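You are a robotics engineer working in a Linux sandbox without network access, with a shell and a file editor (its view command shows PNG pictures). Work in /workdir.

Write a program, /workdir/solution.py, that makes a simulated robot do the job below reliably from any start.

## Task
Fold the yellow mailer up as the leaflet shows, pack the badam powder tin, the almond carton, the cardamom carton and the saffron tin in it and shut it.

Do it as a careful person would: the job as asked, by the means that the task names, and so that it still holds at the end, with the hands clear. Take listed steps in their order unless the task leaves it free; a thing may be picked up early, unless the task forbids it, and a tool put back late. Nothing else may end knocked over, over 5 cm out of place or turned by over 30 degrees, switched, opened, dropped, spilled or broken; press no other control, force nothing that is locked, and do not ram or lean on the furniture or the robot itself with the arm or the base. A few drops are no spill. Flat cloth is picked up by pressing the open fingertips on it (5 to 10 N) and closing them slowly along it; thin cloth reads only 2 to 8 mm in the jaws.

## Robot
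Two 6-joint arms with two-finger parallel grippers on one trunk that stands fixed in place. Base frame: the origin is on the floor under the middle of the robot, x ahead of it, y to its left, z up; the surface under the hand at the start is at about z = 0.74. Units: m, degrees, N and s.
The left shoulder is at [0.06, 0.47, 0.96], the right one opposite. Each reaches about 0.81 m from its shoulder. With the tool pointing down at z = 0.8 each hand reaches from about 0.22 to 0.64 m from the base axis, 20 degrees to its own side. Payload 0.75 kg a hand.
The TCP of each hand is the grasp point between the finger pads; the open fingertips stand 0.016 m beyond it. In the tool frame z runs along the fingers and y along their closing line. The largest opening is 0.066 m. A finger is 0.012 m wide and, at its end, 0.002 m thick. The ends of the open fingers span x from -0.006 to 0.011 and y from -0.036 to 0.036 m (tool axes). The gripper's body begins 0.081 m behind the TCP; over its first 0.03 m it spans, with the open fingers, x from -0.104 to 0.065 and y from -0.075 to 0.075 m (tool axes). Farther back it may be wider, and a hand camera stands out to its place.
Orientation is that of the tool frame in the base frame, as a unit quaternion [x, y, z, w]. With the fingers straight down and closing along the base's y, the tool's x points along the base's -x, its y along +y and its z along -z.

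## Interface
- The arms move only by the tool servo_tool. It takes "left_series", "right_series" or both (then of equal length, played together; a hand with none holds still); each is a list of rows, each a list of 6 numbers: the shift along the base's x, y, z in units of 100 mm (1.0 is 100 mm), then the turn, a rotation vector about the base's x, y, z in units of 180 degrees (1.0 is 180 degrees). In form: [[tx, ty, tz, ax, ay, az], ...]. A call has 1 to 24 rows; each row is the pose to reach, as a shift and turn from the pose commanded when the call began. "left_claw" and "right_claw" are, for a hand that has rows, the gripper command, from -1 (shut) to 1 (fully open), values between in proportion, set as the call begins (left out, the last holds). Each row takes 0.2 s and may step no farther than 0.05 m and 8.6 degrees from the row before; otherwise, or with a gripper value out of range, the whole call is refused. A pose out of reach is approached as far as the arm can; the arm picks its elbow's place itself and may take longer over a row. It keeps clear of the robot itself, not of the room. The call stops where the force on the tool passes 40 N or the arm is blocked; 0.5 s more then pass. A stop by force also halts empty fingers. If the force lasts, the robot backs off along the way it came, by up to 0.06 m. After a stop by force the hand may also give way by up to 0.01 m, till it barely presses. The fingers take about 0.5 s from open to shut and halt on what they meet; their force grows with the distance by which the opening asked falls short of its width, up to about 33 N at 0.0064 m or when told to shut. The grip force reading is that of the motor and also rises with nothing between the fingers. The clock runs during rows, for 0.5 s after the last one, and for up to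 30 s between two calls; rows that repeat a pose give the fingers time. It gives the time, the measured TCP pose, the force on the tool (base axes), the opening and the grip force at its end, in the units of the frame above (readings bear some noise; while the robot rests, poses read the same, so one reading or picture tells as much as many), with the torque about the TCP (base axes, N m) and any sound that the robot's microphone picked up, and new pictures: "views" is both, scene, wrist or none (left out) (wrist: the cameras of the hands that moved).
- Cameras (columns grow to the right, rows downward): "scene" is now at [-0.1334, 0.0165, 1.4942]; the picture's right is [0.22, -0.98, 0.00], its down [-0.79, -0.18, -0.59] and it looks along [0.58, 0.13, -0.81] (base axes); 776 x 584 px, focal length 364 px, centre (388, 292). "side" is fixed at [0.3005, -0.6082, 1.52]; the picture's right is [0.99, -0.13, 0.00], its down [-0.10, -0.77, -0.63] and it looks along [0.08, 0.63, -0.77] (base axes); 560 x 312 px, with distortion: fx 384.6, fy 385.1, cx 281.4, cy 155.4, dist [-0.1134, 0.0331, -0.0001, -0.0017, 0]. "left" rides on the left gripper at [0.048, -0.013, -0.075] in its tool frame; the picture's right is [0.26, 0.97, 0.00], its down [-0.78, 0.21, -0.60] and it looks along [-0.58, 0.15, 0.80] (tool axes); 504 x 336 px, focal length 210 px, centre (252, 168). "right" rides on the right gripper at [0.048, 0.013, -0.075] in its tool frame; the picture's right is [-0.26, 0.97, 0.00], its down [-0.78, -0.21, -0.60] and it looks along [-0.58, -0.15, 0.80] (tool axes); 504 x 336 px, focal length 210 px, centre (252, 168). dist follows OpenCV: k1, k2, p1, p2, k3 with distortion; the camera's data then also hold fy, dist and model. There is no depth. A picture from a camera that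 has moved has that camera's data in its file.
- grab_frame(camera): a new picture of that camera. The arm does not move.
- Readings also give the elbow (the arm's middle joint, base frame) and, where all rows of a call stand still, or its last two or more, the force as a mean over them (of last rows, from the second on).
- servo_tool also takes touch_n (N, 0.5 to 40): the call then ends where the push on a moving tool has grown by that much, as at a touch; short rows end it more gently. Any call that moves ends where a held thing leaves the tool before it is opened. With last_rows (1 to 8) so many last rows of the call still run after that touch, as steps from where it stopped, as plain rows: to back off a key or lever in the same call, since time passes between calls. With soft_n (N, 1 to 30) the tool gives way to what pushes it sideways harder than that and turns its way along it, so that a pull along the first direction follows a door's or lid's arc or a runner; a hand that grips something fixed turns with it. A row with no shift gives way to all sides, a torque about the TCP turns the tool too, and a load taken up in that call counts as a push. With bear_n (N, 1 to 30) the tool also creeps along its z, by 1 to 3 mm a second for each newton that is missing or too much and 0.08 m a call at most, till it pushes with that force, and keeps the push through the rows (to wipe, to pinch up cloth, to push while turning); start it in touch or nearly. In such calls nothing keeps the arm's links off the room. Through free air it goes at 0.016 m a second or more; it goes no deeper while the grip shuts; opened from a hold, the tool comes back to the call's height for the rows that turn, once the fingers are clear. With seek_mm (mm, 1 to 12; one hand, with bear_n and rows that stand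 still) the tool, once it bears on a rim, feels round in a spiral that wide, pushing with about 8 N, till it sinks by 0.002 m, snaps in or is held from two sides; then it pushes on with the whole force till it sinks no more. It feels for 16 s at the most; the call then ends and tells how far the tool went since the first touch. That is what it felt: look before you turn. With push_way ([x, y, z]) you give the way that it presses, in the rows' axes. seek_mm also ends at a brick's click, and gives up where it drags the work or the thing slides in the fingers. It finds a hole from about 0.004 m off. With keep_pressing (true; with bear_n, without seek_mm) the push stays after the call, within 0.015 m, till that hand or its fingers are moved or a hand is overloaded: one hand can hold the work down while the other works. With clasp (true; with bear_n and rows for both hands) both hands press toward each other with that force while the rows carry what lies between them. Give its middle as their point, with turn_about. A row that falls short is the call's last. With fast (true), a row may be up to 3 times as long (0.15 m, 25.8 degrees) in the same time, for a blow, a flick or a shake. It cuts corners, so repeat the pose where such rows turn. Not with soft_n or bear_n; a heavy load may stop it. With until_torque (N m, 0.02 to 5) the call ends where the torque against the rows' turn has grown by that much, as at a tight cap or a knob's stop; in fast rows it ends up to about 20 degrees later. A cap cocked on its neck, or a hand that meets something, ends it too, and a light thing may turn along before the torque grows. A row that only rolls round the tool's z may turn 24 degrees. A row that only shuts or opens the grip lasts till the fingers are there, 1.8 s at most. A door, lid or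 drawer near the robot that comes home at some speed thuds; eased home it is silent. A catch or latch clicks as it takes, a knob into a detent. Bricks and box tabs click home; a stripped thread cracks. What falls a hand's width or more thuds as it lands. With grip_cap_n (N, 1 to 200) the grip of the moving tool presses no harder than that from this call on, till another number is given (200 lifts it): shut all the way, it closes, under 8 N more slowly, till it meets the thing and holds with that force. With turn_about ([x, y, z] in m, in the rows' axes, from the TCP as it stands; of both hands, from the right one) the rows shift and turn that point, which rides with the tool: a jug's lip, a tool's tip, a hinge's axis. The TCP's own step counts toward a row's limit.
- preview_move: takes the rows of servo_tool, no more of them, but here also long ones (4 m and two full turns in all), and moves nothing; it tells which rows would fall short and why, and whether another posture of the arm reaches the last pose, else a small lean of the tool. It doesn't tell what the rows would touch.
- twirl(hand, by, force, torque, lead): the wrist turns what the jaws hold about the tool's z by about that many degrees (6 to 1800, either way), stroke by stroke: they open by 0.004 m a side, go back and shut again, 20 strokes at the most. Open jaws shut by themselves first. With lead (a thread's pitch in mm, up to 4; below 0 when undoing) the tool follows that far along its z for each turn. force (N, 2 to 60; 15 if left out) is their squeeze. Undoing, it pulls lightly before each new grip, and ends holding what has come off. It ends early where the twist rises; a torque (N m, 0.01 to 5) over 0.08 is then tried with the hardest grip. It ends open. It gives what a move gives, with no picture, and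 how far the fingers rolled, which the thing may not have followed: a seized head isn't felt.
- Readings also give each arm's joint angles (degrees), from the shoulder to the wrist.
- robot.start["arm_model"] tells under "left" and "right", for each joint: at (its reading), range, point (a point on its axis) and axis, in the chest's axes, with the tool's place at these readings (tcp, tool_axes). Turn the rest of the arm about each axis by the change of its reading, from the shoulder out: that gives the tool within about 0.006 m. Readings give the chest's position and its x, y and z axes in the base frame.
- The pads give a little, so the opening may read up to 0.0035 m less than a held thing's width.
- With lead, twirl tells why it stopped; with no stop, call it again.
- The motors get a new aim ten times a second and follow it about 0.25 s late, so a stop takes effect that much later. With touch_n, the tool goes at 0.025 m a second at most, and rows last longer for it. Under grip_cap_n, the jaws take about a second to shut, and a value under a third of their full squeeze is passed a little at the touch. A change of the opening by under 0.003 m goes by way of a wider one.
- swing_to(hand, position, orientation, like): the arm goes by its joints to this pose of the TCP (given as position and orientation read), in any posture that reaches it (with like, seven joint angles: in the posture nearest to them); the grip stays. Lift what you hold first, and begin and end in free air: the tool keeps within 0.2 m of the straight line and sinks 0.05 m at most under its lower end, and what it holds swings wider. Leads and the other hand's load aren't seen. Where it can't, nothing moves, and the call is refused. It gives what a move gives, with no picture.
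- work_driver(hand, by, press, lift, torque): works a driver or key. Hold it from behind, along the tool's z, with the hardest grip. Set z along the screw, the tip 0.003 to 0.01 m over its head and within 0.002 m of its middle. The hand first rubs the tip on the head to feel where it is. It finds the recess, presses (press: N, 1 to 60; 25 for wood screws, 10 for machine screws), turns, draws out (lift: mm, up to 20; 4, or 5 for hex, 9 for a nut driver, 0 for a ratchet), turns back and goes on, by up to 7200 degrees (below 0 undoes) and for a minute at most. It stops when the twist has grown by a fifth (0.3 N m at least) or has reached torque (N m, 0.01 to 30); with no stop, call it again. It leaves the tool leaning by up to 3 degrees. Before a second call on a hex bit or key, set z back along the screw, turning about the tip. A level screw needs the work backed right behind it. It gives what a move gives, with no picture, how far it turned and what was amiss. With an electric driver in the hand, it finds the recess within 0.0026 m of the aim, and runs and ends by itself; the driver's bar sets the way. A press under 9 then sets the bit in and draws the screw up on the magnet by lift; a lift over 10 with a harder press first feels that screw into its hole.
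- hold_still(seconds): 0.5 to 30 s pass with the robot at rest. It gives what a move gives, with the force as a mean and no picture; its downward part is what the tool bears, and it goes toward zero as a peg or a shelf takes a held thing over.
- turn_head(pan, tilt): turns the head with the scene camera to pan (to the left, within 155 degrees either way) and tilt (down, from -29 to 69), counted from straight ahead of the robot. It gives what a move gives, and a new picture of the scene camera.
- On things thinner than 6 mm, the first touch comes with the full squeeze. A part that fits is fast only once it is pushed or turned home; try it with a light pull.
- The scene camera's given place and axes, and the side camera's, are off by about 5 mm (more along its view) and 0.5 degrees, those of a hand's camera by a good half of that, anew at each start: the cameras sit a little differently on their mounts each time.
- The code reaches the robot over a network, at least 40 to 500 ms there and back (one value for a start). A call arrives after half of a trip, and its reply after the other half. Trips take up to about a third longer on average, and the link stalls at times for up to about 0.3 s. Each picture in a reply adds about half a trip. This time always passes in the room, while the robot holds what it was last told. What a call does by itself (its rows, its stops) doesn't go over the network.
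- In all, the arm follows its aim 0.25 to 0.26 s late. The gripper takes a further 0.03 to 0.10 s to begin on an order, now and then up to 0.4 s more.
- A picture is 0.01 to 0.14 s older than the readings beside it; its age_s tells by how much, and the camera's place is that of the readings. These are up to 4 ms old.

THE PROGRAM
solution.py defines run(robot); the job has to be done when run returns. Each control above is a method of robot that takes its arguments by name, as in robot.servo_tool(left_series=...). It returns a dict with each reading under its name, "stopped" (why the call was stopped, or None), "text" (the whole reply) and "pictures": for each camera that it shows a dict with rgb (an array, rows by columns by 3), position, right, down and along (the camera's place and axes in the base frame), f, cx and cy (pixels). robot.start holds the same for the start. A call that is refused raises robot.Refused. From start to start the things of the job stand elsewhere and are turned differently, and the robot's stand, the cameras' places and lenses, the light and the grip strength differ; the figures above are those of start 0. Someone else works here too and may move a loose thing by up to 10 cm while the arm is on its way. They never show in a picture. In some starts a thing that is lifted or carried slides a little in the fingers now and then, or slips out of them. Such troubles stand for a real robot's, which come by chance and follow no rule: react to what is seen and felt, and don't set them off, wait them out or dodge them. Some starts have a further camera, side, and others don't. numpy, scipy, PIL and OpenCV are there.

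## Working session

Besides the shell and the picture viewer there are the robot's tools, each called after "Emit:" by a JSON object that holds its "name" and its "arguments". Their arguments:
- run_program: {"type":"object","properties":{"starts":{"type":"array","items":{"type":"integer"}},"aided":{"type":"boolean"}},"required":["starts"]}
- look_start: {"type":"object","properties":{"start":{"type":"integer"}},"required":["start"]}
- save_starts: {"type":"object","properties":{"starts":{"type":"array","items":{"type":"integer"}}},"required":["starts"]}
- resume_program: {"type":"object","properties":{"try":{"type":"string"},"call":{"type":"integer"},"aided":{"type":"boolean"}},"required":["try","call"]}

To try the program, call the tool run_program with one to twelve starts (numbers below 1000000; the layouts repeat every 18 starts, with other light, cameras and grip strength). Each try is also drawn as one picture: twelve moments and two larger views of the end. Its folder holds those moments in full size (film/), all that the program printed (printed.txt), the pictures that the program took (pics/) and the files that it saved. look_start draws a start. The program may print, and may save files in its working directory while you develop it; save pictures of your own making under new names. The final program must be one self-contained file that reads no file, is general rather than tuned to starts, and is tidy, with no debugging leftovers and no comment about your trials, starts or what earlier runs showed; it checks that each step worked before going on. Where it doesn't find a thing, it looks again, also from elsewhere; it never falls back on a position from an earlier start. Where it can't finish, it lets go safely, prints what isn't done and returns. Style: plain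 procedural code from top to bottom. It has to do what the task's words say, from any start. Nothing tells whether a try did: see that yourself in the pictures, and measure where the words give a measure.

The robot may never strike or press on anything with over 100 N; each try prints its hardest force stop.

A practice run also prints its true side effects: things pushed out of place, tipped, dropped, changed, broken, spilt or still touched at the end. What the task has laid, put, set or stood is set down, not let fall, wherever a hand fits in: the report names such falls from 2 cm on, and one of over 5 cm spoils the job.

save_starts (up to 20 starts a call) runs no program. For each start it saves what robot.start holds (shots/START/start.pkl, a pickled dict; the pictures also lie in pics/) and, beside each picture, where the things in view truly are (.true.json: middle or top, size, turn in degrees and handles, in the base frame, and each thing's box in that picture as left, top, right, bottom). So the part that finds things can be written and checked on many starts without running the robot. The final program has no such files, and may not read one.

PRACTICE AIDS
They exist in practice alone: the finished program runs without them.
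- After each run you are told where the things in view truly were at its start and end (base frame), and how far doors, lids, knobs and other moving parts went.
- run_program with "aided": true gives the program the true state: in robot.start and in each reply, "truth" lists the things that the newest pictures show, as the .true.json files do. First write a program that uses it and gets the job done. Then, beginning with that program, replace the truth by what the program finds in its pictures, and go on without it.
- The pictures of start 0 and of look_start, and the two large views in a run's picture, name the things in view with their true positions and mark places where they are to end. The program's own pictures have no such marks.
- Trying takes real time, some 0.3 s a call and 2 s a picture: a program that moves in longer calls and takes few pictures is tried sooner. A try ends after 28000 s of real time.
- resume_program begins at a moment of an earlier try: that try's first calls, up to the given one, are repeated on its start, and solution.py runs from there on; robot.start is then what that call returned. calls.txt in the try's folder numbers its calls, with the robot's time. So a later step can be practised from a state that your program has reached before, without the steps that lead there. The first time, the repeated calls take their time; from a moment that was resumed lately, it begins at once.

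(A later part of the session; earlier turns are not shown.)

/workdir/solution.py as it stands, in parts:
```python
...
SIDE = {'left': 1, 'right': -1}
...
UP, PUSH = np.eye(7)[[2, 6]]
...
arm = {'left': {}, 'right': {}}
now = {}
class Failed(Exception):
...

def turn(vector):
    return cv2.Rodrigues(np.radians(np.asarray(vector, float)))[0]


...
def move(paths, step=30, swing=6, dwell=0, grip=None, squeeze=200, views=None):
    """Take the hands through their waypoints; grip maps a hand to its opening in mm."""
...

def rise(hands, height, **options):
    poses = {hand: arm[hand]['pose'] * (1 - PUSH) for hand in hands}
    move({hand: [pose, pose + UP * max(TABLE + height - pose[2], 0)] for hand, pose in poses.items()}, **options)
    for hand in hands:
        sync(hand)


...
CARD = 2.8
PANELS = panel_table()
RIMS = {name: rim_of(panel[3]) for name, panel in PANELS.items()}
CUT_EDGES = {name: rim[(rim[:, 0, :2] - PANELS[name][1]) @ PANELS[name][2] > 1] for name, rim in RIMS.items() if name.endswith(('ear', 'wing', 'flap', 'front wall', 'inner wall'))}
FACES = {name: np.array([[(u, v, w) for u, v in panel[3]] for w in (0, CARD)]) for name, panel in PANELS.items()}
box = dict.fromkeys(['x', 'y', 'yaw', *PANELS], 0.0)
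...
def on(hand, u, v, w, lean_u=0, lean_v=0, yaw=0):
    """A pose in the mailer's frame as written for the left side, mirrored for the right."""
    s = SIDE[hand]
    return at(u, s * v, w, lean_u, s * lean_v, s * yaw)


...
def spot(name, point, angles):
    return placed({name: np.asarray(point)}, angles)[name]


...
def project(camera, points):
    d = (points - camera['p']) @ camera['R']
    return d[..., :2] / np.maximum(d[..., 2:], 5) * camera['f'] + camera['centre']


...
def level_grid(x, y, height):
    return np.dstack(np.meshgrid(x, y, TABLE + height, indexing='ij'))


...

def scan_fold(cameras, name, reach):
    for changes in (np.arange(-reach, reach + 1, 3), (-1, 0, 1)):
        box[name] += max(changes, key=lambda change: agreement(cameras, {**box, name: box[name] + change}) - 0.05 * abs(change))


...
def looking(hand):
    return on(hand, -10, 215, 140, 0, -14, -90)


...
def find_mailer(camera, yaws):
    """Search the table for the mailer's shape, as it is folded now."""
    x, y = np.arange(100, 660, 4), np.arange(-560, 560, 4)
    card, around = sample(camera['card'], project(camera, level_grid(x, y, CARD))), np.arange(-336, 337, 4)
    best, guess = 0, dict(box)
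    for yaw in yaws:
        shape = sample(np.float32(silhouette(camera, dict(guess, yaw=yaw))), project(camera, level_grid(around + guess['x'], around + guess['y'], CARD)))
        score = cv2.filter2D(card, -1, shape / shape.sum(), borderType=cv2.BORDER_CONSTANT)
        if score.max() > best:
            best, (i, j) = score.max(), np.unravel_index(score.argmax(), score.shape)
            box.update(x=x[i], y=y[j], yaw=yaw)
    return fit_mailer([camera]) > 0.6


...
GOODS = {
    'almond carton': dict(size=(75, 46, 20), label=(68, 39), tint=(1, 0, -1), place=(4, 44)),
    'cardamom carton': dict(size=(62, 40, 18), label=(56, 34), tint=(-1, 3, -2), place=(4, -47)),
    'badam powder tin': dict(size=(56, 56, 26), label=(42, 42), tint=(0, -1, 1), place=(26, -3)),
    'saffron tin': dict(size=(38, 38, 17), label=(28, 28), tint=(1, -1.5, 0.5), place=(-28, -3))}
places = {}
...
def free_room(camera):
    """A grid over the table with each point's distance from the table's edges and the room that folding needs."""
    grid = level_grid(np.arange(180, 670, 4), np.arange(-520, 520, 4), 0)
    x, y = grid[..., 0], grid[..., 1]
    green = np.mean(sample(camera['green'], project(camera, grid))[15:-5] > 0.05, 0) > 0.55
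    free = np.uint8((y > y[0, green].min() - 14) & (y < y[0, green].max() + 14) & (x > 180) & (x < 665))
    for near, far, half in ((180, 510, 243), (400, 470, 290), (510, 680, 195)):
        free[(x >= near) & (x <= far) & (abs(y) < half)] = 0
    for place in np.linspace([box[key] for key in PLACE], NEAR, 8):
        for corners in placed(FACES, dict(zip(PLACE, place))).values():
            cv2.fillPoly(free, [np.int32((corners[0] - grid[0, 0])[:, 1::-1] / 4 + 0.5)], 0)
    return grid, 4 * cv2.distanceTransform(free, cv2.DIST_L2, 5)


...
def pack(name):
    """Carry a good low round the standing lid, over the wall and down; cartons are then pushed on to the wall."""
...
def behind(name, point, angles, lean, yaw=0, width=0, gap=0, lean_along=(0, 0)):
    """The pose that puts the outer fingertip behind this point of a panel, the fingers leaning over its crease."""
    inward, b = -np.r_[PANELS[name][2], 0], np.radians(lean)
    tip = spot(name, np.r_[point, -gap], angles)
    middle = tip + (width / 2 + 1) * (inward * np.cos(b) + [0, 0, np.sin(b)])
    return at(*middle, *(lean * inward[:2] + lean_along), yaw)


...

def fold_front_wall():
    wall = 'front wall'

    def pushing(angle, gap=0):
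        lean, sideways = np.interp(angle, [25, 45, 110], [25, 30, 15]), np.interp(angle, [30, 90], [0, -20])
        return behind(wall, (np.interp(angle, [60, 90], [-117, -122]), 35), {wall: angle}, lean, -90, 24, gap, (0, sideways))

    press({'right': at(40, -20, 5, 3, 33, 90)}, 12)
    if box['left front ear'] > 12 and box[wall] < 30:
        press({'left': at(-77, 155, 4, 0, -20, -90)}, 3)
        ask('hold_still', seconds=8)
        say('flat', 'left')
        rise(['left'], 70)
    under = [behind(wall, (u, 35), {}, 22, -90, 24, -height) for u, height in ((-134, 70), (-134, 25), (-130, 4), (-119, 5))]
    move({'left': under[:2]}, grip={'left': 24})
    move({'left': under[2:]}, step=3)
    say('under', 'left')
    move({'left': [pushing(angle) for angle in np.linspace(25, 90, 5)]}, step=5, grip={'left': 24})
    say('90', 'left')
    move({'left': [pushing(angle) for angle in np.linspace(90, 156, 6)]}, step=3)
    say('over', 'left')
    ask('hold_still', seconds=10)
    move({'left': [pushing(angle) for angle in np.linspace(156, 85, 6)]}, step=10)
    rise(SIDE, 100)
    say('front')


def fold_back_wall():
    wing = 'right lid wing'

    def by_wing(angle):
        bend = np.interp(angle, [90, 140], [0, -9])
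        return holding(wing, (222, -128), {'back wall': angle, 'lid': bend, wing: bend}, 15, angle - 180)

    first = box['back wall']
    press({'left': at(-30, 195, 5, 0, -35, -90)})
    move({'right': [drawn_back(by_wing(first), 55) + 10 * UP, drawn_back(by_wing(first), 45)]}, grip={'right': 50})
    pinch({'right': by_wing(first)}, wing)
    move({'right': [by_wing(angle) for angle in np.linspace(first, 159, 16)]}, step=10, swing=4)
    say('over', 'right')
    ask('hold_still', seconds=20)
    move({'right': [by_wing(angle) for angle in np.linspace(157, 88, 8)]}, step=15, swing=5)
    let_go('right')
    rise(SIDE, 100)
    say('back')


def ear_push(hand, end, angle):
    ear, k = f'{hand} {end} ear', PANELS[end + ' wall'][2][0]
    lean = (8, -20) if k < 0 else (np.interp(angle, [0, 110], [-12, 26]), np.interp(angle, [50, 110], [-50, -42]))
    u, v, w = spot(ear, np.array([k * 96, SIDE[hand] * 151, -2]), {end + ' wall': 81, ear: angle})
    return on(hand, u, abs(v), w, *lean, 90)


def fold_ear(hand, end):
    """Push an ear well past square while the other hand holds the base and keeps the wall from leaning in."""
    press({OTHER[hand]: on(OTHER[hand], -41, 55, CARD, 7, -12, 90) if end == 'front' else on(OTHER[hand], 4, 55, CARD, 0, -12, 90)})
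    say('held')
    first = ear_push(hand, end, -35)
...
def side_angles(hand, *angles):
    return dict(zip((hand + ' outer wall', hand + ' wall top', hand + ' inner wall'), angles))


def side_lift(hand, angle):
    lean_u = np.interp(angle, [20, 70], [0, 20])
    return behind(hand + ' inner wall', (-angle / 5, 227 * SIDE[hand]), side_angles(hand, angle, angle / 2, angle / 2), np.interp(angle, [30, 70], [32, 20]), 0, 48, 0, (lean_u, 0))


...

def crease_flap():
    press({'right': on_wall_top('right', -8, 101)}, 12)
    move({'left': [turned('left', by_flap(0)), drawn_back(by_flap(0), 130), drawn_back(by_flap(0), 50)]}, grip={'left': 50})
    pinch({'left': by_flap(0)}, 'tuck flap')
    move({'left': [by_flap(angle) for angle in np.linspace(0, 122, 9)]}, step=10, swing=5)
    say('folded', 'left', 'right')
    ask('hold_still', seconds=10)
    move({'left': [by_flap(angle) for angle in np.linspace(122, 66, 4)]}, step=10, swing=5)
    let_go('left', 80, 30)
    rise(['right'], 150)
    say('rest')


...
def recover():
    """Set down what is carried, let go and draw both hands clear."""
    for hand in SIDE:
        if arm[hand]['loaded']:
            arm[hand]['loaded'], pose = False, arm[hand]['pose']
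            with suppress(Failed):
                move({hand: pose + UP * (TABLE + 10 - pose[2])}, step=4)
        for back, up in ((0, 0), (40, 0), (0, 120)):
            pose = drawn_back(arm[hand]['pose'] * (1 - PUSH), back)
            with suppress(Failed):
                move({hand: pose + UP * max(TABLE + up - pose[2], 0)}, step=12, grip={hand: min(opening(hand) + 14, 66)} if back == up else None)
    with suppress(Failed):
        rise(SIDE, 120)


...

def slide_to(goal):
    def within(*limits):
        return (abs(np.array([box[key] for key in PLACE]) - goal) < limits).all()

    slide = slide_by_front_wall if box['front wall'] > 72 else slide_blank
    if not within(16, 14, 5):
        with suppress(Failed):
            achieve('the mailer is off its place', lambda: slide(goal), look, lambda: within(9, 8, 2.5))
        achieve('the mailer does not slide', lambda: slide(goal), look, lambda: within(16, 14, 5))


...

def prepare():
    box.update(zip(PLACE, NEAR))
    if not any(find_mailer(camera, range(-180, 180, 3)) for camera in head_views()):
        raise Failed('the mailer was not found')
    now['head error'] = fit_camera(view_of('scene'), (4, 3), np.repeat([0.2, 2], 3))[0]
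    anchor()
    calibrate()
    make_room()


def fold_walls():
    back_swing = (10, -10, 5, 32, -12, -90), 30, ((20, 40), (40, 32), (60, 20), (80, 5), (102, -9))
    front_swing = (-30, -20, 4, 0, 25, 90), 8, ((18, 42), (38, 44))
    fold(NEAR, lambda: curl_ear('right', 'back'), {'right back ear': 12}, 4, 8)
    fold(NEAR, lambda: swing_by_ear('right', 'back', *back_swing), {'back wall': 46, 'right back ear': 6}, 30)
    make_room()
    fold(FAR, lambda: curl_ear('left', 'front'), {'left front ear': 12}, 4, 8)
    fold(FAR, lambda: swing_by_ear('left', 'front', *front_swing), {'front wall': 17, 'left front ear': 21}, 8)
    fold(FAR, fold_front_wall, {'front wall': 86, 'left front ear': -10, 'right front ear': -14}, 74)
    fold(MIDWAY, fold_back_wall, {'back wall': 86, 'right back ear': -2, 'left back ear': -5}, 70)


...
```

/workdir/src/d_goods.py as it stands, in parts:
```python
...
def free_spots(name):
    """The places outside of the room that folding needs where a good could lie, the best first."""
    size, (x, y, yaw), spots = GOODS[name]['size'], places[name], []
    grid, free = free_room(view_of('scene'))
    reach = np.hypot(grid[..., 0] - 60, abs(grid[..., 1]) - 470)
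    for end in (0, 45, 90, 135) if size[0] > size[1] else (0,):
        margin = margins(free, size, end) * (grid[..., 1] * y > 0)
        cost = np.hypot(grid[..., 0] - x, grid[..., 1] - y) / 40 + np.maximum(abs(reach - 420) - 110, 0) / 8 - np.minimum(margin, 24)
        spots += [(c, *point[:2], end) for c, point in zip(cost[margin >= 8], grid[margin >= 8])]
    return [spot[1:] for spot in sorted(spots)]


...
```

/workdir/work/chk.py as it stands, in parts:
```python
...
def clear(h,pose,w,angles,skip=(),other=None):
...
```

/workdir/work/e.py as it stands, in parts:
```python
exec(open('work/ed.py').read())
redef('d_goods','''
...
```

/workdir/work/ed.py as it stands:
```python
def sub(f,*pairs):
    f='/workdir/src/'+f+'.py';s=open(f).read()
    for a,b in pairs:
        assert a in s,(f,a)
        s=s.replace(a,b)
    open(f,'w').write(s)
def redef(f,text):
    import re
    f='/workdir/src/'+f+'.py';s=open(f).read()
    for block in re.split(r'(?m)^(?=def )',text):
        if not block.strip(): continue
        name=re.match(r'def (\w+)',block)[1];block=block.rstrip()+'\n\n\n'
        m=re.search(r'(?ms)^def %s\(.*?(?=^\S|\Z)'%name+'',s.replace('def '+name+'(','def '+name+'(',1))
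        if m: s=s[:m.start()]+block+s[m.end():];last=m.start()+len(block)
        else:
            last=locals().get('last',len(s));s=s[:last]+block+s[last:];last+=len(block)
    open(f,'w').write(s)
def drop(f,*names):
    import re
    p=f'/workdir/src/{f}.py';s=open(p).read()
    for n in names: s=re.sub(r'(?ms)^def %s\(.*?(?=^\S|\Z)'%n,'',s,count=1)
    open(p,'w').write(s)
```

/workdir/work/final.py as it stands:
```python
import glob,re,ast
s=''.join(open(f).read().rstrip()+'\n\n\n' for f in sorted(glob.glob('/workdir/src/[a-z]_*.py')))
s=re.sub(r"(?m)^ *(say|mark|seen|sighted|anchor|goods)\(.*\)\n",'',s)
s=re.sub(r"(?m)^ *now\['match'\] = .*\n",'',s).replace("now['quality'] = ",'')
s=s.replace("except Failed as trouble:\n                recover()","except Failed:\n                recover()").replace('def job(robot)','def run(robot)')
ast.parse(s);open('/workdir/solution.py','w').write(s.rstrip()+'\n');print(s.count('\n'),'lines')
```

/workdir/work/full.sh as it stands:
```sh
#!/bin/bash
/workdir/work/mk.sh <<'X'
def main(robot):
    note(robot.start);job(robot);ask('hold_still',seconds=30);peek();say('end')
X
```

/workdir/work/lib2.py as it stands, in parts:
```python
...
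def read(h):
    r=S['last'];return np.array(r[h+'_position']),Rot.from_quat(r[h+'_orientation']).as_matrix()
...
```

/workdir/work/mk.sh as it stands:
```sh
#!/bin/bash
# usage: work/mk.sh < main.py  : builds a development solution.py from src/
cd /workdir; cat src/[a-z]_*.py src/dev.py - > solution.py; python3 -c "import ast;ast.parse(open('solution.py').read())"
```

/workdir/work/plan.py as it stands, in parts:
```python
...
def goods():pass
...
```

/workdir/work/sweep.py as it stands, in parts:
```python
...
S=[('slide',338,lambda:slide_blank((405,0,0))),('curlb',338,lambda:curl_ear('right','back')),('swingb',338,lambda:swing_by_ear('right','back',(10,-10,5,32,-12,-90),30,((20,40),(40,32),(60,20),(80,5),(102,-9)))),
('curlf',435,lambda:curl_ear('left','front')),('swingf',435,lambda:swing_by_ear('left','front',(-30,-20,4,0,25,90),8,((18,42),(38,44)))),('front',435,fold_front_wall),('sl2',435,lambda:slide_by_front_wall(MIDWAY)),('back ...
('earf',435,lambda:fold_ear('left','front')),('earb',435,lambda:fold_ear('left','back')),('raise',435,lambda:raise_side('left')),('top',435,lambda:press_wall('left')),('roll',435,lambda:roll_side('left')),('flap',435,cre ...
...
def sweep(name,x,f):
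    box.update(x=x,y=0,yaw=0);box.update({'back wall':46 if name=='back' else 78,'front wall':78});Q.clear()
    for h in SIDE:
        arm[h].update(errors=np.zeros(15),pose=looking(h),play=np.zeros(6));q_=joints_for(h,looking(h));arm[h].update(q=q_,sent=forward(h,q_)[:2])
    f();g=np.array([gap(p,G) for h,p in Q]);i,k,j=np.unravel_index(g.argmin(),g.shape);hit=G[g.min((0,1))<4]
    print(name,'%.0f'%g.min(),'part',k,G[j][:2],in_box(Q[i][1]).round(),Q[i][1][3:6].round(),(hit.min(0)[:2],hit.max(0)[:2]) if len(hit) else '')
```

View /workdir/work/a.png

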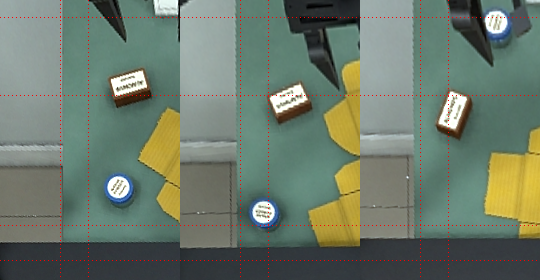

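```bash
cd /workdir && python3 - <<'E'
exec(open('work/ed.py').read())
sub('d_goods',("& (x > 180) & (x < 665))","& (x > 212) & (x < 665))"))
redef('e_fold','''
def ear_push(hand, end, angle):
    """The pose that puts the shut fingertips behind an ear at this angle; at the back the hand stays between the lid's wing and the goods."""
    if end == 'front':
        along, slope = -96, (8, -20, 90)
    else:
        along, slope = 99, [np.interp(angle, [-35, 0, 50, 110], values) for values in ([-10, -10, 5, 26], [-41, -43, -47, -42], [110, 110, 92, 90])]
    ear = f'{hand} {end} ear'
    u, v, w = spot(ear, np.array([along, SIDE[hand] * 151, -2]), {end + ' wall': 81, ear: angle})
    return on(hand, u, abs(v), w, *slope)
''')
E
python3 - <<'E' 2>&1 | tail -5
exec(open('/workdir/work/sweep.py').read())
for name,x,f in S[8:10]: sweep(name,x,f)
E
python3 work/dry.py earb earf front back 2>&1 | cut -c1-200| tail; python3 work/plan.py 0 2>&1 | grep -v " ok " | head; python3 -m black --version; python3 -m yapf --version; python3 -m pyflakes --version; python3 work/final.py; awk 'length>150' solution.py | wc -l;  awk 'length>130' solution.py | wc -l
```

```text
earf 41 part 3 [272. 300.] [-100.  141.   26.] [  8. -20.  90.] 
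earb 4 part 3 [476. 292.] [ 45. 142.  38.] [  2. -46.  96.] 
front [55. 44. 15. 66. 86.] 0 [] [  1. -56.  35.  61.  21. -19. -86.]
back [ 45. 149.  24.  93. 148.] 0 [] [  1. -30. 195.   5.  -2. -35. -93.]
earf [ 74.  37.  10.  69. 149.] 0 [] [   1. -100.  141.   26.    7.  -20.   88.]
earb [ 48. 152.  16.  78. 139.] 1 ['the left hand cannot reach [551. 138. 769. -13. -40. 106.   0.]'] [  1.  35.  76.  39.  24. -43.  87.]
1345 lines
7
31
python3.13: No module named black
python3.13: No module named yapf
python3.13: No module named pyflakes
```

```bash
cd /workdir && python3 - <<'E'
exec(open('work/ed.py').read())
sub('h_job',("    if not within(16, 14, 5):","    if now.pop('stumbled', False) or not within(16, 14, 5):"),
('''draw both hands clear."""\n''','''draw both hands clear."""\n    now['stumbled'] = True\n'''),
("def slide_to(goal):\n",'def slide_to(goal):\n    """Bring the mailer close to this place if it is well off it or a step has gone wrong."""\n'),
("def prepare():\n",'def prepare():\n    """Find the blank, learn the cameras\' and arms\' errors from it, and clear the table round it."""\n'),
("def fold_walls():\n",'def fold_walls():\n    """Lift the back and the front wall by an ear each, then fold them so far over that they spring back upright."""\n'))
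sub('a_arm',("import re\n",'''"""Fold the yellow mailer, pack the four goods in it and shut it.

Lengths are in mm, angles in degrees and forces in N. Creases spring back, so each one is folded past its
final angle and held there. Every step is checked with the cameras and repeated if it has not worked.
"""
import re
'''),("def turn(vector):","# Moving the arms\n\ndef turn(vector):"))
for f,t in (('b_card',"The mailer's shape"),('c_see','Seeing the mailer'),('d_goods','Finding and carrying the goods'),('e_fold','Folding the walls'),('g_lid','Shutting the lid'),('h_job','The job')):
    s=open(f'src/{f}.py').read();open(f'src/{f}.py','w').write(f'# {t}\n\n'+s)
sub('b_card',("""CUT_EDGES = {name: rim[(rim[:, 0, :2] - PANELS[name][1]) @ PANELS[name][2] > 1] for name, rim in RIMS.items() if name""","""CUT_EDGES = {name: rim[(rim[:, 0, :2] - PANELS[name][1]) @ PANELS[name][2] > 1] for name, rim in RIMS.items()
             if name"""))
E
python3 work/final.py; awk 'length>140 {print FILENAME": "$0}' src/[a-h]_*.py | cut -c5-; python3 - <<'E'
import ast,re,collections
s=open('/workdir/solution.py').read();t=ast.parse(s)
for n in t.body:
    names=[n.name] if isinstance(n,ast.FunctionDef) else [x.id for tg in getattr(n,'targets',[]) for x in ast.walk(tg) if isinstance(x,ast.Name)]
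    for m in names:
        if len(re.findall(r'\b'+m+r'\b',s))<2: print('unused',m)
    if isinstance(n,ast.FunctionDef):
        st={x.id for x in ast.walk(n) if isinstance(x,ast.Name) and isinstance(x.ctx,ast.Store)}|{a.arg for a in n.args.args}
        ld={x.id for x in ast.walk(n) if isinstance(x,ast.Name) and isinstance(x.ctx,ast.Load)}
        if st-ld: print(n.name,st-ld)
import builtins
defined={x.id for x in ast.walk(t) if isinstance(x,ast.Name) and isinstance(x.ctx,ast.Store)}|{x.name for x in ast.walk(t) if isinstance(x,(ast.FunctionDef,ast.ClassDef,ast.ExceptHandler))}|{x.arg for x in ast.walk(t) if isinstance(x,ast.arg)}|{(a.asname or a.name) for x in ast.walk(t) if isinstance(x,(ast.Import,ast.ImportFrom)) for a in x.names}
print('undefined',{x.id for x in ast.walk(t) if isinstance(x,ast.Name)}-defined-set(dir(builtins)))
E
```

```text
1369 lines
a_arm.py:         ask('swing_to', hand=hand, position=reply[hand + '_position'], orientation=reply[hand + '_orientation'], like=reply[hand + '_joint angles'])
a_arm.py:     move({hand: [turned(hand, pose), drawn_back(pose, 45) + 35 * UP, pose + 10 * UP] for hand, pose in poses.items()}, grip=dict.fromkeys(poses, 0))
c_see.py:         fit = least_squares(lambda x: np.r_[edge_misfit(shifted(camera, x), box, matches), x * hold], change, loss='cauchy', f_scale=reach / 6)
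c_see.py:         move({hand: [[x, s * y, 950, 0, 0, yaw, 0] for yaw in (np.clip(arm[hand]['pose'][5], -140, 140), 0)] for hand, s in SIDE.items()}, grip=dict.fromkeys(SIDE, 66))
c_see.py:     stations = [(350, 200, 110, 0, 0, -90), (350, 150, 70, 0, 0, -45), (300, 125, 70, 0, 0, 0), (350, 140, 70, 25, 10, 0), (400, 120, 70, 0, 0, 70),
c_see.py:         move({hand: [x, s * y + box['y'] / 2, TABLE + height, lean_x, s * lean_y, s * yaw, 0] for hand, s in SIDE.items()}, dwell=1, views='both')
c_see.py:     move({hand: [np.r_[looking(hand)[:5], arm[hand]['pose'][5], 0], looking(hand)] for hand in SIDE}, dwell=1, views='both', grip=dict.fromkeys(SIDE, 66))
c_see.py:     stages = [{name: before[name] + share * (angle - before[name]) for name, angle in expected.items()} for share in np.linspace(0, 1.2, 37)]
c_see.py:         shape = sample(np.float32(silhouette(camera, dict(guess, yaw=yaw))), project(camera, level_grid(around + guess['x'], around + guess['y'], CARD)))
d_goods.py:     contrasts = sorted(np.average(white, weights=inner * (sector == i)) - np.average(white, weights=outer * (sector == i)) for i in range(12))
d_goods.py:     yaws = [a for a in yaw + np.arange(-540, 541, 180 if size[0] > size[1] else 15) if -230 < a * SIDE[hand] < 170 and wrist_reaches(hand, x, y, a)]
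d_goods.py:     ways = [(min(room(hand, drawn_back(gripping(x, y, a, tilt, 0), back), points) for back in (0, 70)), a, tilt) for a in yaws for tilt in tilts]
d_goods.py:     return sorted((way for way in ways if way[0] > 0), key=lambda way: -min(way[0], 10) + way[2] / 10 + abs(way[1] + 120 * SIDE[hand]) / 100)
e_fold.py:     """The pose that puts the shut fingertips behind an ear at this angle; at the back the hand stays between the lid's wing and the goods."""
e_fold.py:         along, slope = 99, [np.interp(angle, [-35, 0, 50, 110], values) for values in ([-10, -10, 5, 26], [-41, -43, -47, -42], [110, 110, 92, 90])]
e_fold.py:     return behind(hand + ' inner wall', (-angle / 5, 227 * SIDE[hand]), side_angles(hand, angle, angle / 2, angle / 2), np.interp(angle, [30, 70], [32, 20]), 0, 48, 0, (lean_u, 0))
e_fold.py:     path = [on(hand, -32, v, w, 10, -lean) for v, w, lean in ((265, 140, 14), (255, 85, 30), (225, 66, 38), (155, 68, 50), (124, 66, 52), (102, 65, 38), (84, 56, 26))]
h_job.py:                 move({hand: pose + UP * max(TABLE + up - pose[2], 0)}, step=12, grip={hand: min(opening(hand) + 14, 66)} if back == up else None)
h_job.py:         achieve(f'the {name} is not in the mailer', lambda: (slide_to(FAR), survey(), pack(name)), lambda: look_inside(name), lambda: name in packed, 7)
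h_job.py:     achieve('the lid is not shut', shut_lid, look_at_lid, lambda: 'lid' in locked and box['lid'] > 86 and min(box[name] for name in TUCKED) > 76)
panel_frames {'outline'}
free_spots {'yaw'}
put_aside {'margin'}
seat_tabs {'attempt'}
achieve {'attempt'}
unused run
run {'step'}
undefined set()
```

```bash
cd /workdir && python3 - <<'E'
exec(open('work/ed.py').read())
sub('a_arm',("orientation=reply[hand + '_orientation'], like=","orientation=reply[hand + '_orientation'],\n            like="),
("pose + 10 * UP] for hand, pose in poses.items()}, grip","pose + 10 * UP] for hand, pose in poses.items()},\n         grip"),
("def rise(hands, height, **options):\n",'def rise(hands, height, **options):\n    """Stop pushing and lift the hands to at least this height over the table."""\n'))
sub('c_see',("x * hold], change, loss","x * hold],\n                            change, loss"),
("""        move({hand: [[x, s * y, 950, 0, 0, yaw, 0] for yaw in (np.clip(arm[hand]['pose'][5], -140, 140), 0)] for hand, s in SIDE.items()}, grip=dict.fromkeys(SIDE, 66))
""","""        yaws = {hand: (np.clip(arm[hand]['pose'][5], -140, 140), 0) for hand in SIDE}
        move({hand: [[x, s * y, 950, 0, 0, yaw, 0] for yaw in yaws[hand]] for hand, s in SIDE.items()}, grip=dict.fromkeys(SIDE, 66))
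"""),
("""(350, 140, 70, 25, 10, 0), (400, 120, 70, 0, 0, 70),
                (400, 110, 60, -20, -35, 0), (440, 110, 70, -12, -45, -90), (480, 130, 70, -20, -20, -90), (440, 140, 70, 0, 0, -135),
                (420""","""(350, 140, 70, 25, 10, 0),
                (400, 120, 70, 0, 0, 70), (400, 110, 60, -20, -35, 0), (440, 110, 70, -12, -45, -90), (480, 130, 70, -20, -20, -90),
                (440, 140, 70, 0, 0, -135), (420"""),
("for hand, s in SIDE.items()}, dwell=1, views='both')","for hand, s in SIDE.items()},\n             dwell=1, views='both')"),
("looking(hand)] for hand in SIDE}, dwell=1","looking(hand)] for hand in SIDE},\n         dwell=1"),
("in expected.items()} for share","in expected.items()}\n              for share"),
("project(camera, level_grid(around + guess['x'], around + guess['y'], CARD)))","patch)"),
("    best, guess = 0, dict(box)\n","    best, guess, patch = 0, dict(box), project(camera, level_grid(around + box['x'], around + box['y'], CARD))\n"),
("def scan_fold(cameras, name, reach):\n",'def scan_fold(cameras, name, reach):\n    """Set a fold to the angle within reach that agrees best with the pictures."""\n'))
sub('d_goods',("(sector == i)) for i in range(12))","(sector == i))\n                       for i in range(12))"),
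("else 15) if -230","else 15)\n            if -230"),("), a, tilt) for a in yaws","), a, tilt)\n            for a in yaws"),
("if way[0] > 0), key=lambda","if way[0] > 0),\n                  key=lambda"),
("size, (x, y, yaw), spots = GOODS[name]['size'], places[name], []","size, (x, y), spots = GOODS[name]['size'], places[name][:2], []"))
sub('e_fold',("at this angle; at the back the hand stays between the lid's wing and the goods.","at this angle, the hand clear of the lid's wing and the goods."),
("""        along, slope = 99, [np.interp(angle, [-35, 0, 50, 110], values) for values in ([-10, -10, 5, 26], [-41, -43, -47, -42], [110, 110, 92, 90])]
""","""        courses = [-10, -10, 5, 26], [-41, -43, -47, -42], [110, 110, 92, 90]
        along, slope = 99, [np.interp(angle, [-35, 0, 50, 110], course) for course in courses]
"""),
("""    lean_u = np.interp(angle, [20, 70], [0, 20])
    return behind(hand + ' inner wall', (-angle / 5, 227 * SIDE[hand]), side_angles(hand, angle, angle / 2, angle / 2), np.interp(angle, [30, 70], [32, 20]), 0, 48, 0, (lean_u, 0))
""","""    angles = side_angles(hand, angle, angle / 2, angle / 2)
    lean, lean_u = np.interp(angle, [30, 70], [32, 20]), np.interp(angle, [20, 70], [0, 20])
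    return behind(hand + ' inner wall', (-angle / 5, 227 * SIDE[hand]), angles, lean, 0, 48, 0, (lean_u, 0))
"""),
("for v, w, lean in ((265, 140, 14)","for v, w, lean in (\n        (265, 140, 14)"),
("def fold_front_wall():\n",'def fold_front_wall():\n    """Push the front wall far over with a fingertip while the other hand holds the base down."""\n'),
("def fold_back_wall():\n",'def fold_back_wall():\n    """Lead the back wall far over by the lid\'s wing while the other hand holds the side flap down."""\n'))
sub('g_lid',("def crease_flap():\n",'def crease_flap():\n    """Fold the tuck flap past square while the other hand holds the mailer down."""\n'))
sub('h_job',("0)}, step=12, grip={hand: min","0)},\n                     step=12, grip={hand: min"),
("pack(name)), lambda: look_inside","pack(name)),\n                lambda: look_inside"),("look_at_lid, lambda: 'lid'","look_at_lid,\n            lambda: 'lid'"))
E
python3 work/final.py; awk 'length>140' solution.py | wc -l; work/full.sh
```

```text
1391 lines
0
```

Emit:
{"name": "run_program", "arguments": {"starts": [315,316,401,402,407,409,411,413,404,408], "aided": true}}

```text
start 315: the program ran to its end; ended at 1315 s after 439 calls; force stops 0; side effects: none; picture: runs/087_start315/film.png
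truly, at the start (base frame, m): yellow mailer middle [0.303, -0.085, 0.741], turned -73.0 degrees; badam powder tin middle [0.275, 0.242, 0.753], turned 80.0 degrees; yellow mailer inside top [0.307, -0.084, 0.743], turned -73.0 degrees; almond carton middle [0.499, 0.194, 0.75], turned 113.0 degrees; cardamom carton middle [0.509, -0.418, 0.749], turned 3.0 degrees; saffron tin middle [0.336, -0.393, 0.748], turned -109.0 degrees; yellow mailer left back ear middle [0.355, 0.072, 0.741], turned to 0.0 degrees (shut 90.0, open 0.0); yellow mailer left outer wall middle [0.261, 0.048, 0.741], turned to 0.0 degrees (shut 90.0, open 0.0); yellow mailer left wall top middle [0.25, 0.082, 0.741], turned to 0.0 degrees (shut 90.0, open 0.0); yellow mailer back wall middle [0.397, -0.056, 0.741], turned to -0.0 degrees (shut 90.0, open 0.0); yellow mailer left lid wing middle [0.454, 0.089, 0.741], turned to 0.0 degrees (shut 90.0, open 0.0); yellow mailer left inner wall middle [0.24, 0.114, 0.741], turned to 0.0 degrees (shut 90.0, open 0.0); yellow mailer lid middle [0.488, -0.027, 0.741], turned to -0.0 degrees (shut 90.0, open 0.0); yellow mailer left front ear middle [0.17, 0.014, 0.741], turned to -0.0 degrees (shut 90.0, open 0.0); yellow mailer right wall top middle [0.355, -0.252, 0.741], turned to 0.0 degrees (shut 90.0, open 0.0); yellow mailer right outer wall middle [0.345, -0.219, 0.741], turned to 0.0 degrees (shut 90.0, open 0.0)
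truly, at the end (base frame, m): yellow mailer middle [0.432, 0.009, 0.741], turned -89.0 degrees; badam powder tin middle [0.457, 0.009, 0.756], turned 26.0 degrees; yellow mailer inside top [0.436, 0.009, 0.743], turned -89.0 degrees; almond carton middle [0.43, 0.076, 0.753], turned 179.0 degrees; cardamom carton middle [0.436, -0.054, 0.752], turned -175.0 degrees; saffron tin middle [0.402, 0.004, 0.751], turned -48.0 degrees; yellow mailer right wall top middle [0.434, -0.096, 0.804], turned to 94.5 degrees (shut 90.0, open 0.0); yellow mailer left wall top middle [0.429, 0.114, 0.804], turned to 92.6 degrees (shut 90.0, open 0.0); yellow mailer right outer wall middle [0.434, -0.099, 0.773], turned to 89.6 degrees (shut 90.0, open 0.0); yellow mailer left outer wall middle [0.429, 0.118, 0.773], turned to 89.6 degrees (shut 90.0, open 0.0); yellow mailer right front ear middle [0.396, -0.097, 0.773], turned to 89.6 degrees (shut 90.0, open 0.0); yellow mailer right lid wing middle [0.433, -0.088, 0.779], turned to 88.9 degrees (shut 90.0, open 0.0); yellow mailer left front ear middle [0.392, 0.113, 0.773], turned to 89.6 degrees (shut 90.0, open 0.0); yellow mailer left lid wing middle [0.429, 0.107, 0.779], turned to 88.3 degrees (shut 90.0, open 0.0); yellow mailer left inner wall middle [0.429, 0.111, 0.773], turned to 87.4 degrees (shut 90.0, open 0.0); yellow mailer right inner wall middle [0.434, -0.092, 0.773], turned to 85.0 degrees (shut 90.0, open 0.0)
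truly, parts that move: yellow mailer left back ear turns from 90 (shut) to 0 (open) degrees: 0 at the start, -21.2 to 130.4 on the way, 89.6 at the end; yellow mailer left outer wall turns from 90 (shut) to 0 (open) degrees: 0 at the start, -3.3 to 94 on the way, 89.6 at the end; yellow mailer left wall top turns from 90 (shut) to 0 (open) degrees: 0 at the start, -0.9 to 99.6 on the way, 92.6 at the end; yellow mailer back wall turns from 90 (shut) to 0 (open) degrees: -0 at the start, -0 to 100.7 on the way, 86.3 at the end; yellow mailer left lid wing turns from 90 (shut) to 0 (open) degrees: 0 at the start, -0.5 to 90.8 on the way, 88.3 at the end; yellow mailer left inner wall turns from 90 (shut) to 0 (open) degrees: 0 at the start, -0.3 to 111.1 on the way, 87.4 at the end; yellow mailer lid turns from 90 (shut) to 0 (open) degrees: -0 at the start, -0.7 to 90.9 on the way, 90.8 at the end; yellow mailer left front ear turns from 90 (shut) to 0 (open) degrees: -0 at the start, -27.9 to 140 on the way, 89.6 at the end

start 316: the program ran to its end; ended at 1291 s after 442 calls; force stops 0; side effects: none; picture: runs/087_start316/film.png
truly, at the start (base frame, m): yellow mailer middle [0.301, -0.082, 0.741], turned -97.0 degrees; badam powder tin middle [0.623, 0.135, 0.753], turned 163.0 degrees; yellow mailer inside top [0.305, -0.082, 0.743], turned -97.0 degrees; almond carton middle [0.458, 0.22, 0.75], turned -21.0 degrees; cardamom carton middle [0.579, -0.295, 0.749], turned 50.0 degrees; saffron tin middle [0.421, -0.409, 0.748], turned 83.0 degrees; yellow mailer left wall top middle [0.321, 0.092, 0.741], turned to 0.0 degrees (shut 90.0, open 0.0); yellow mailer left inner wall middle [0.325, 0.126, 0.741], turned to 0.0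 degrees (shut 90.0, open 0.0); yellow mailer left outer wall middle [0.317, 0.057, 0.741], turned to 0.0 degrees (shut 90.0, open 0.0); yellow mailer left back ear middle [0.412, 0.041, 0.741], turned to 0.0 degrees (shut 90.0, open 0.0); yellow mailer left front ear middle [0.22, 0.063, 0.741], turned to -0.0 degrees (shut 90.0, open 0.0); yellow mailer left lid wing middle [0.509, 0.016, 0.741], turned to 0.0 degrees (shut 90.0, open 0.0); yellow mailer back wall middle [0.398, -0.093, 0.741], turned to -0.0 degrees (shut 90.0, open 0.0); yellow mailer front wall middle [0.204, -0.07, 0.741], turned to 0.0 degrees (shut 90.0, open 0.0); yellow mailer right outer wall middle [0.285, -0.221, 0.741], turned to 0.0 degrees (shut 90.0, open 0.0); yellow mailer right wall top middle [0.281, -0.255, 0.741], turned to 0.0 degrees (shut 90.0, open 0.0)
truly, at the end (base frame, m): yellow mailer middle [0.452, 0.001, 0.741], turned -90.0 degrees; badam powder tin middle [0.476, -0.004, 0.756], turned 103.0 degrees; yellow mailer inside top [0.456, 0.001, 0.743], turned -90.0 degrees; almond carton middle [0.457, 0.062, 0.753], turned -1.0 degrees; cardamom carton middle [0.455, -0.065, 0.752], turned 1.0 degrees; saffron tin middle [0.423, -0.002, 0.751], turned 144.0 degrees; yellow mailer right wall top middle [0.452, -0.104, 0.804], turned to 93.1 degrees (shut 90.0, open 0.0); yellow mailer left wall top middle [0.452, 0.107, 0.804], turned to 92.6 degrees (shut 90.0, open 0.0); yellow mailer right outer wall middle [0.452, -0.107, 0.773], turned to 89.6 degrees (shut 90.0, open 0.0); yellow mailer left outer wall middle [0.452, 0.11, 0.773], turned to 89.6 degrees (shut 90.0, open 0.0); yellow mailer right front ear middle [0.414, -0.104, 0.773], turned to 89.6 degrees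 (shut 90.0, open 0.0); yellow mailer right lid wing middle [0.451, -0.096, 0.779], turned to 88.4 degrees (shut 90.0, open 0.0); yellow mailer right inner wall middle [0.452, -0.1, 0.773], turned to 86.8 degrees (shut 90.0, open 0.0); yellow mailer left lid wing middle [0.452, 0.099, 0.779], turned to 88.4 degrees (shut 90.0, open 0.0); yellow mailer left front ear middle [0.414, 0.107, 0.773], turned to 89.6 degrees (shut 90.0, open 0.0); yellow mailer left inner wall middle [0.452, 0.103, 0.773], turned to 87.4 degrees (shut 90.0, open 0.0)
truly, parts that move: yellow mailer left wall top turns from 90 (shut) to 0 (open) degrees: 0 at the start, -0.9 to 99.2 on the way, 92.6 at the end; yellow mailer left inner wall turns from 90 (shut) to 0 (open) degrees: 0 at the start, 0 to 110.2 on the way, 87.4 at the end; yellow mailer left outer wall turns from 90 (shut) to 0 (open) degrees: 0 at the start, -2 to 93.5 on the way, 89.6 at the end; yellow mailer left back ear turns from 90 (shut) to 0 (open) degrees: 0 at the start, -21.2 to 132.5 on the way, 89.5 at the end; yellow mailer left front ear turns from 90 (shut) to 0 (open) degrees: -0 at the start, -27.9 to 140.4 on the way, 89.6 at the end; yellow mailer left lid wing turns from 90 (shut) to 0 (open) degrees: 0 at the start, 0 to 91.1 on the way, 88.4 at the end; yellow mailer back wall turns from 90 (shut) to 0 (open) degrees: -0 at the start, -0 to 101.1 on the way, 85.4 at the end; yellow mailer front wall turns from 90 (shut) to 0 (open) degrees: 0 at the start, 0 to 146.7 on the way, 87.5 at the end

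start 401: the program ran to its end; ended at 1323 s after 462 calls; force stops 0; side effects: none; picture: runs/087_start401/film.png
truly, at the start (base frame, m): yellow mailer middle [0.323, -0.087, 0.741], turned -120.0 degrees; badam powder tin middle [0.318, 0.184, 0.753], turned -34.0 degrees; yellow mailer inside top [0.326, -0.089, 0.743], turned -120.0 degrees; almond carton middle [0.527, 0.165, 0.75], turned 106.0 degrees; cardamom carton middle [0.382, -0.393, 0.749], turned 106.0 degrees; saffron tin middle [0.623, -0.295, 0.748], turned 113.0 degrees; yellow mailer left outer wall middle [0.392, 0.035, 0.741], turned to 0.0 degrees (shut 90.0, open 0.0); yellow mailer left front ear middle [0.306, 0.078, 0.741], turned to -0.0 degrees (shut 90.0, open 0.0); yellow mailer left wall top middle [0.409, 0.065, 0.741], turned to 0.0 degrees (shut 90.0, open 0.0); yellow mailer left inner wall middle [0.426, 0.095, 0.741], turned to 0.0 degrees (shut 90.0, open 0.0); yellow mailer left back ear middle [0.474, -0.018, 0.741], turned to 0.0 degrees (shut 90.0, open 0.0); yellow mailer front wall middle [0.238, -0.038, 0.741], turned to 0.0 degrees (shut 90.0, open 0.0); yellow mailer right back ear middle [0.34, -0.252, 0.741], turned to 0.0 degrees (shut 90.0, open 0.0); yellow mailer right outer wall middle [0.253, -0.208, 0.741], turned to 0.0 degrees (shut 90.0, open 0.0); yellow mailer right wall top middle [0.236, -0.239, 0.741], turned to 0.0 degrees (shut 90.0, open 0.0); yellow mailer right lid wing middle [0.433, -0.289, 0.741], turned to 0.0 degrees (shut 90.0, open 0.0)
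truly, at the end (base frame, m): yellow mailer middle [0.43, -0.009, 0.741], turned -89.0 degrees; badam powder tin middle [0.456, -0.014, 0.756], turned -94.0 degrees; yellow mailer inside top [0.434, -0.009, 0.743], turned -89.0 degrees; almond carton middle [0.432, 0.053, 0.753], turned 174.0 degrees; cardamom carton middle [0.432, -0.075, 0.752], turned 179.0 degrees; saffron tin middle [0.399, -0.013, 0.751], turned 173.0 degrees; yellow mailer left wall top middle [0.429, 0.096, 0.804], turned to 92.8 degrees (shut 90.0, open 0.0); yellow mailer right wall top middle [0.431, -0.114, 0.804], turned to 94.6 degrees (shut 90.0, open 0.0); yellow mailer left outer wall middle [0.429, 0.1, 0.773], turned to 89.6 degrees (shut 90.0, open 0.0); yellow mailer right outer wall middle [0.431, -0.117, 0.773], turned to 89.6 degrees (shut 90.0, open 0.0); yellow mailer left front ear middle [0.391, 0.096, 0.773], turned to 89.6 degrees (shut 90.0, open 0.0); yellow mailer left lid wing middle [0.428, 0.089, 0.779], turned to 88.6 degrees (shut 90.0, open 0.0); yellow mailer right front ear middle [0.393, -0.114, 0.773], turned to 89.6 degrees (shut 90.0, open 0.0); yellow mailer right lid wing middle [0.43, -0.107, 0.779], turned to 87.9 degrees (shut 90.0, open 0.0); yellow mailer left inner wall middle [0.429, 0.093, 0.773], turned to 87.0 degrees (shut 90.0, open 0.0); yellow mailer right inner wall middle [0.431, -0.111, 0.773], turned to 85.8 degrees (shut 90.0, open 0.0)
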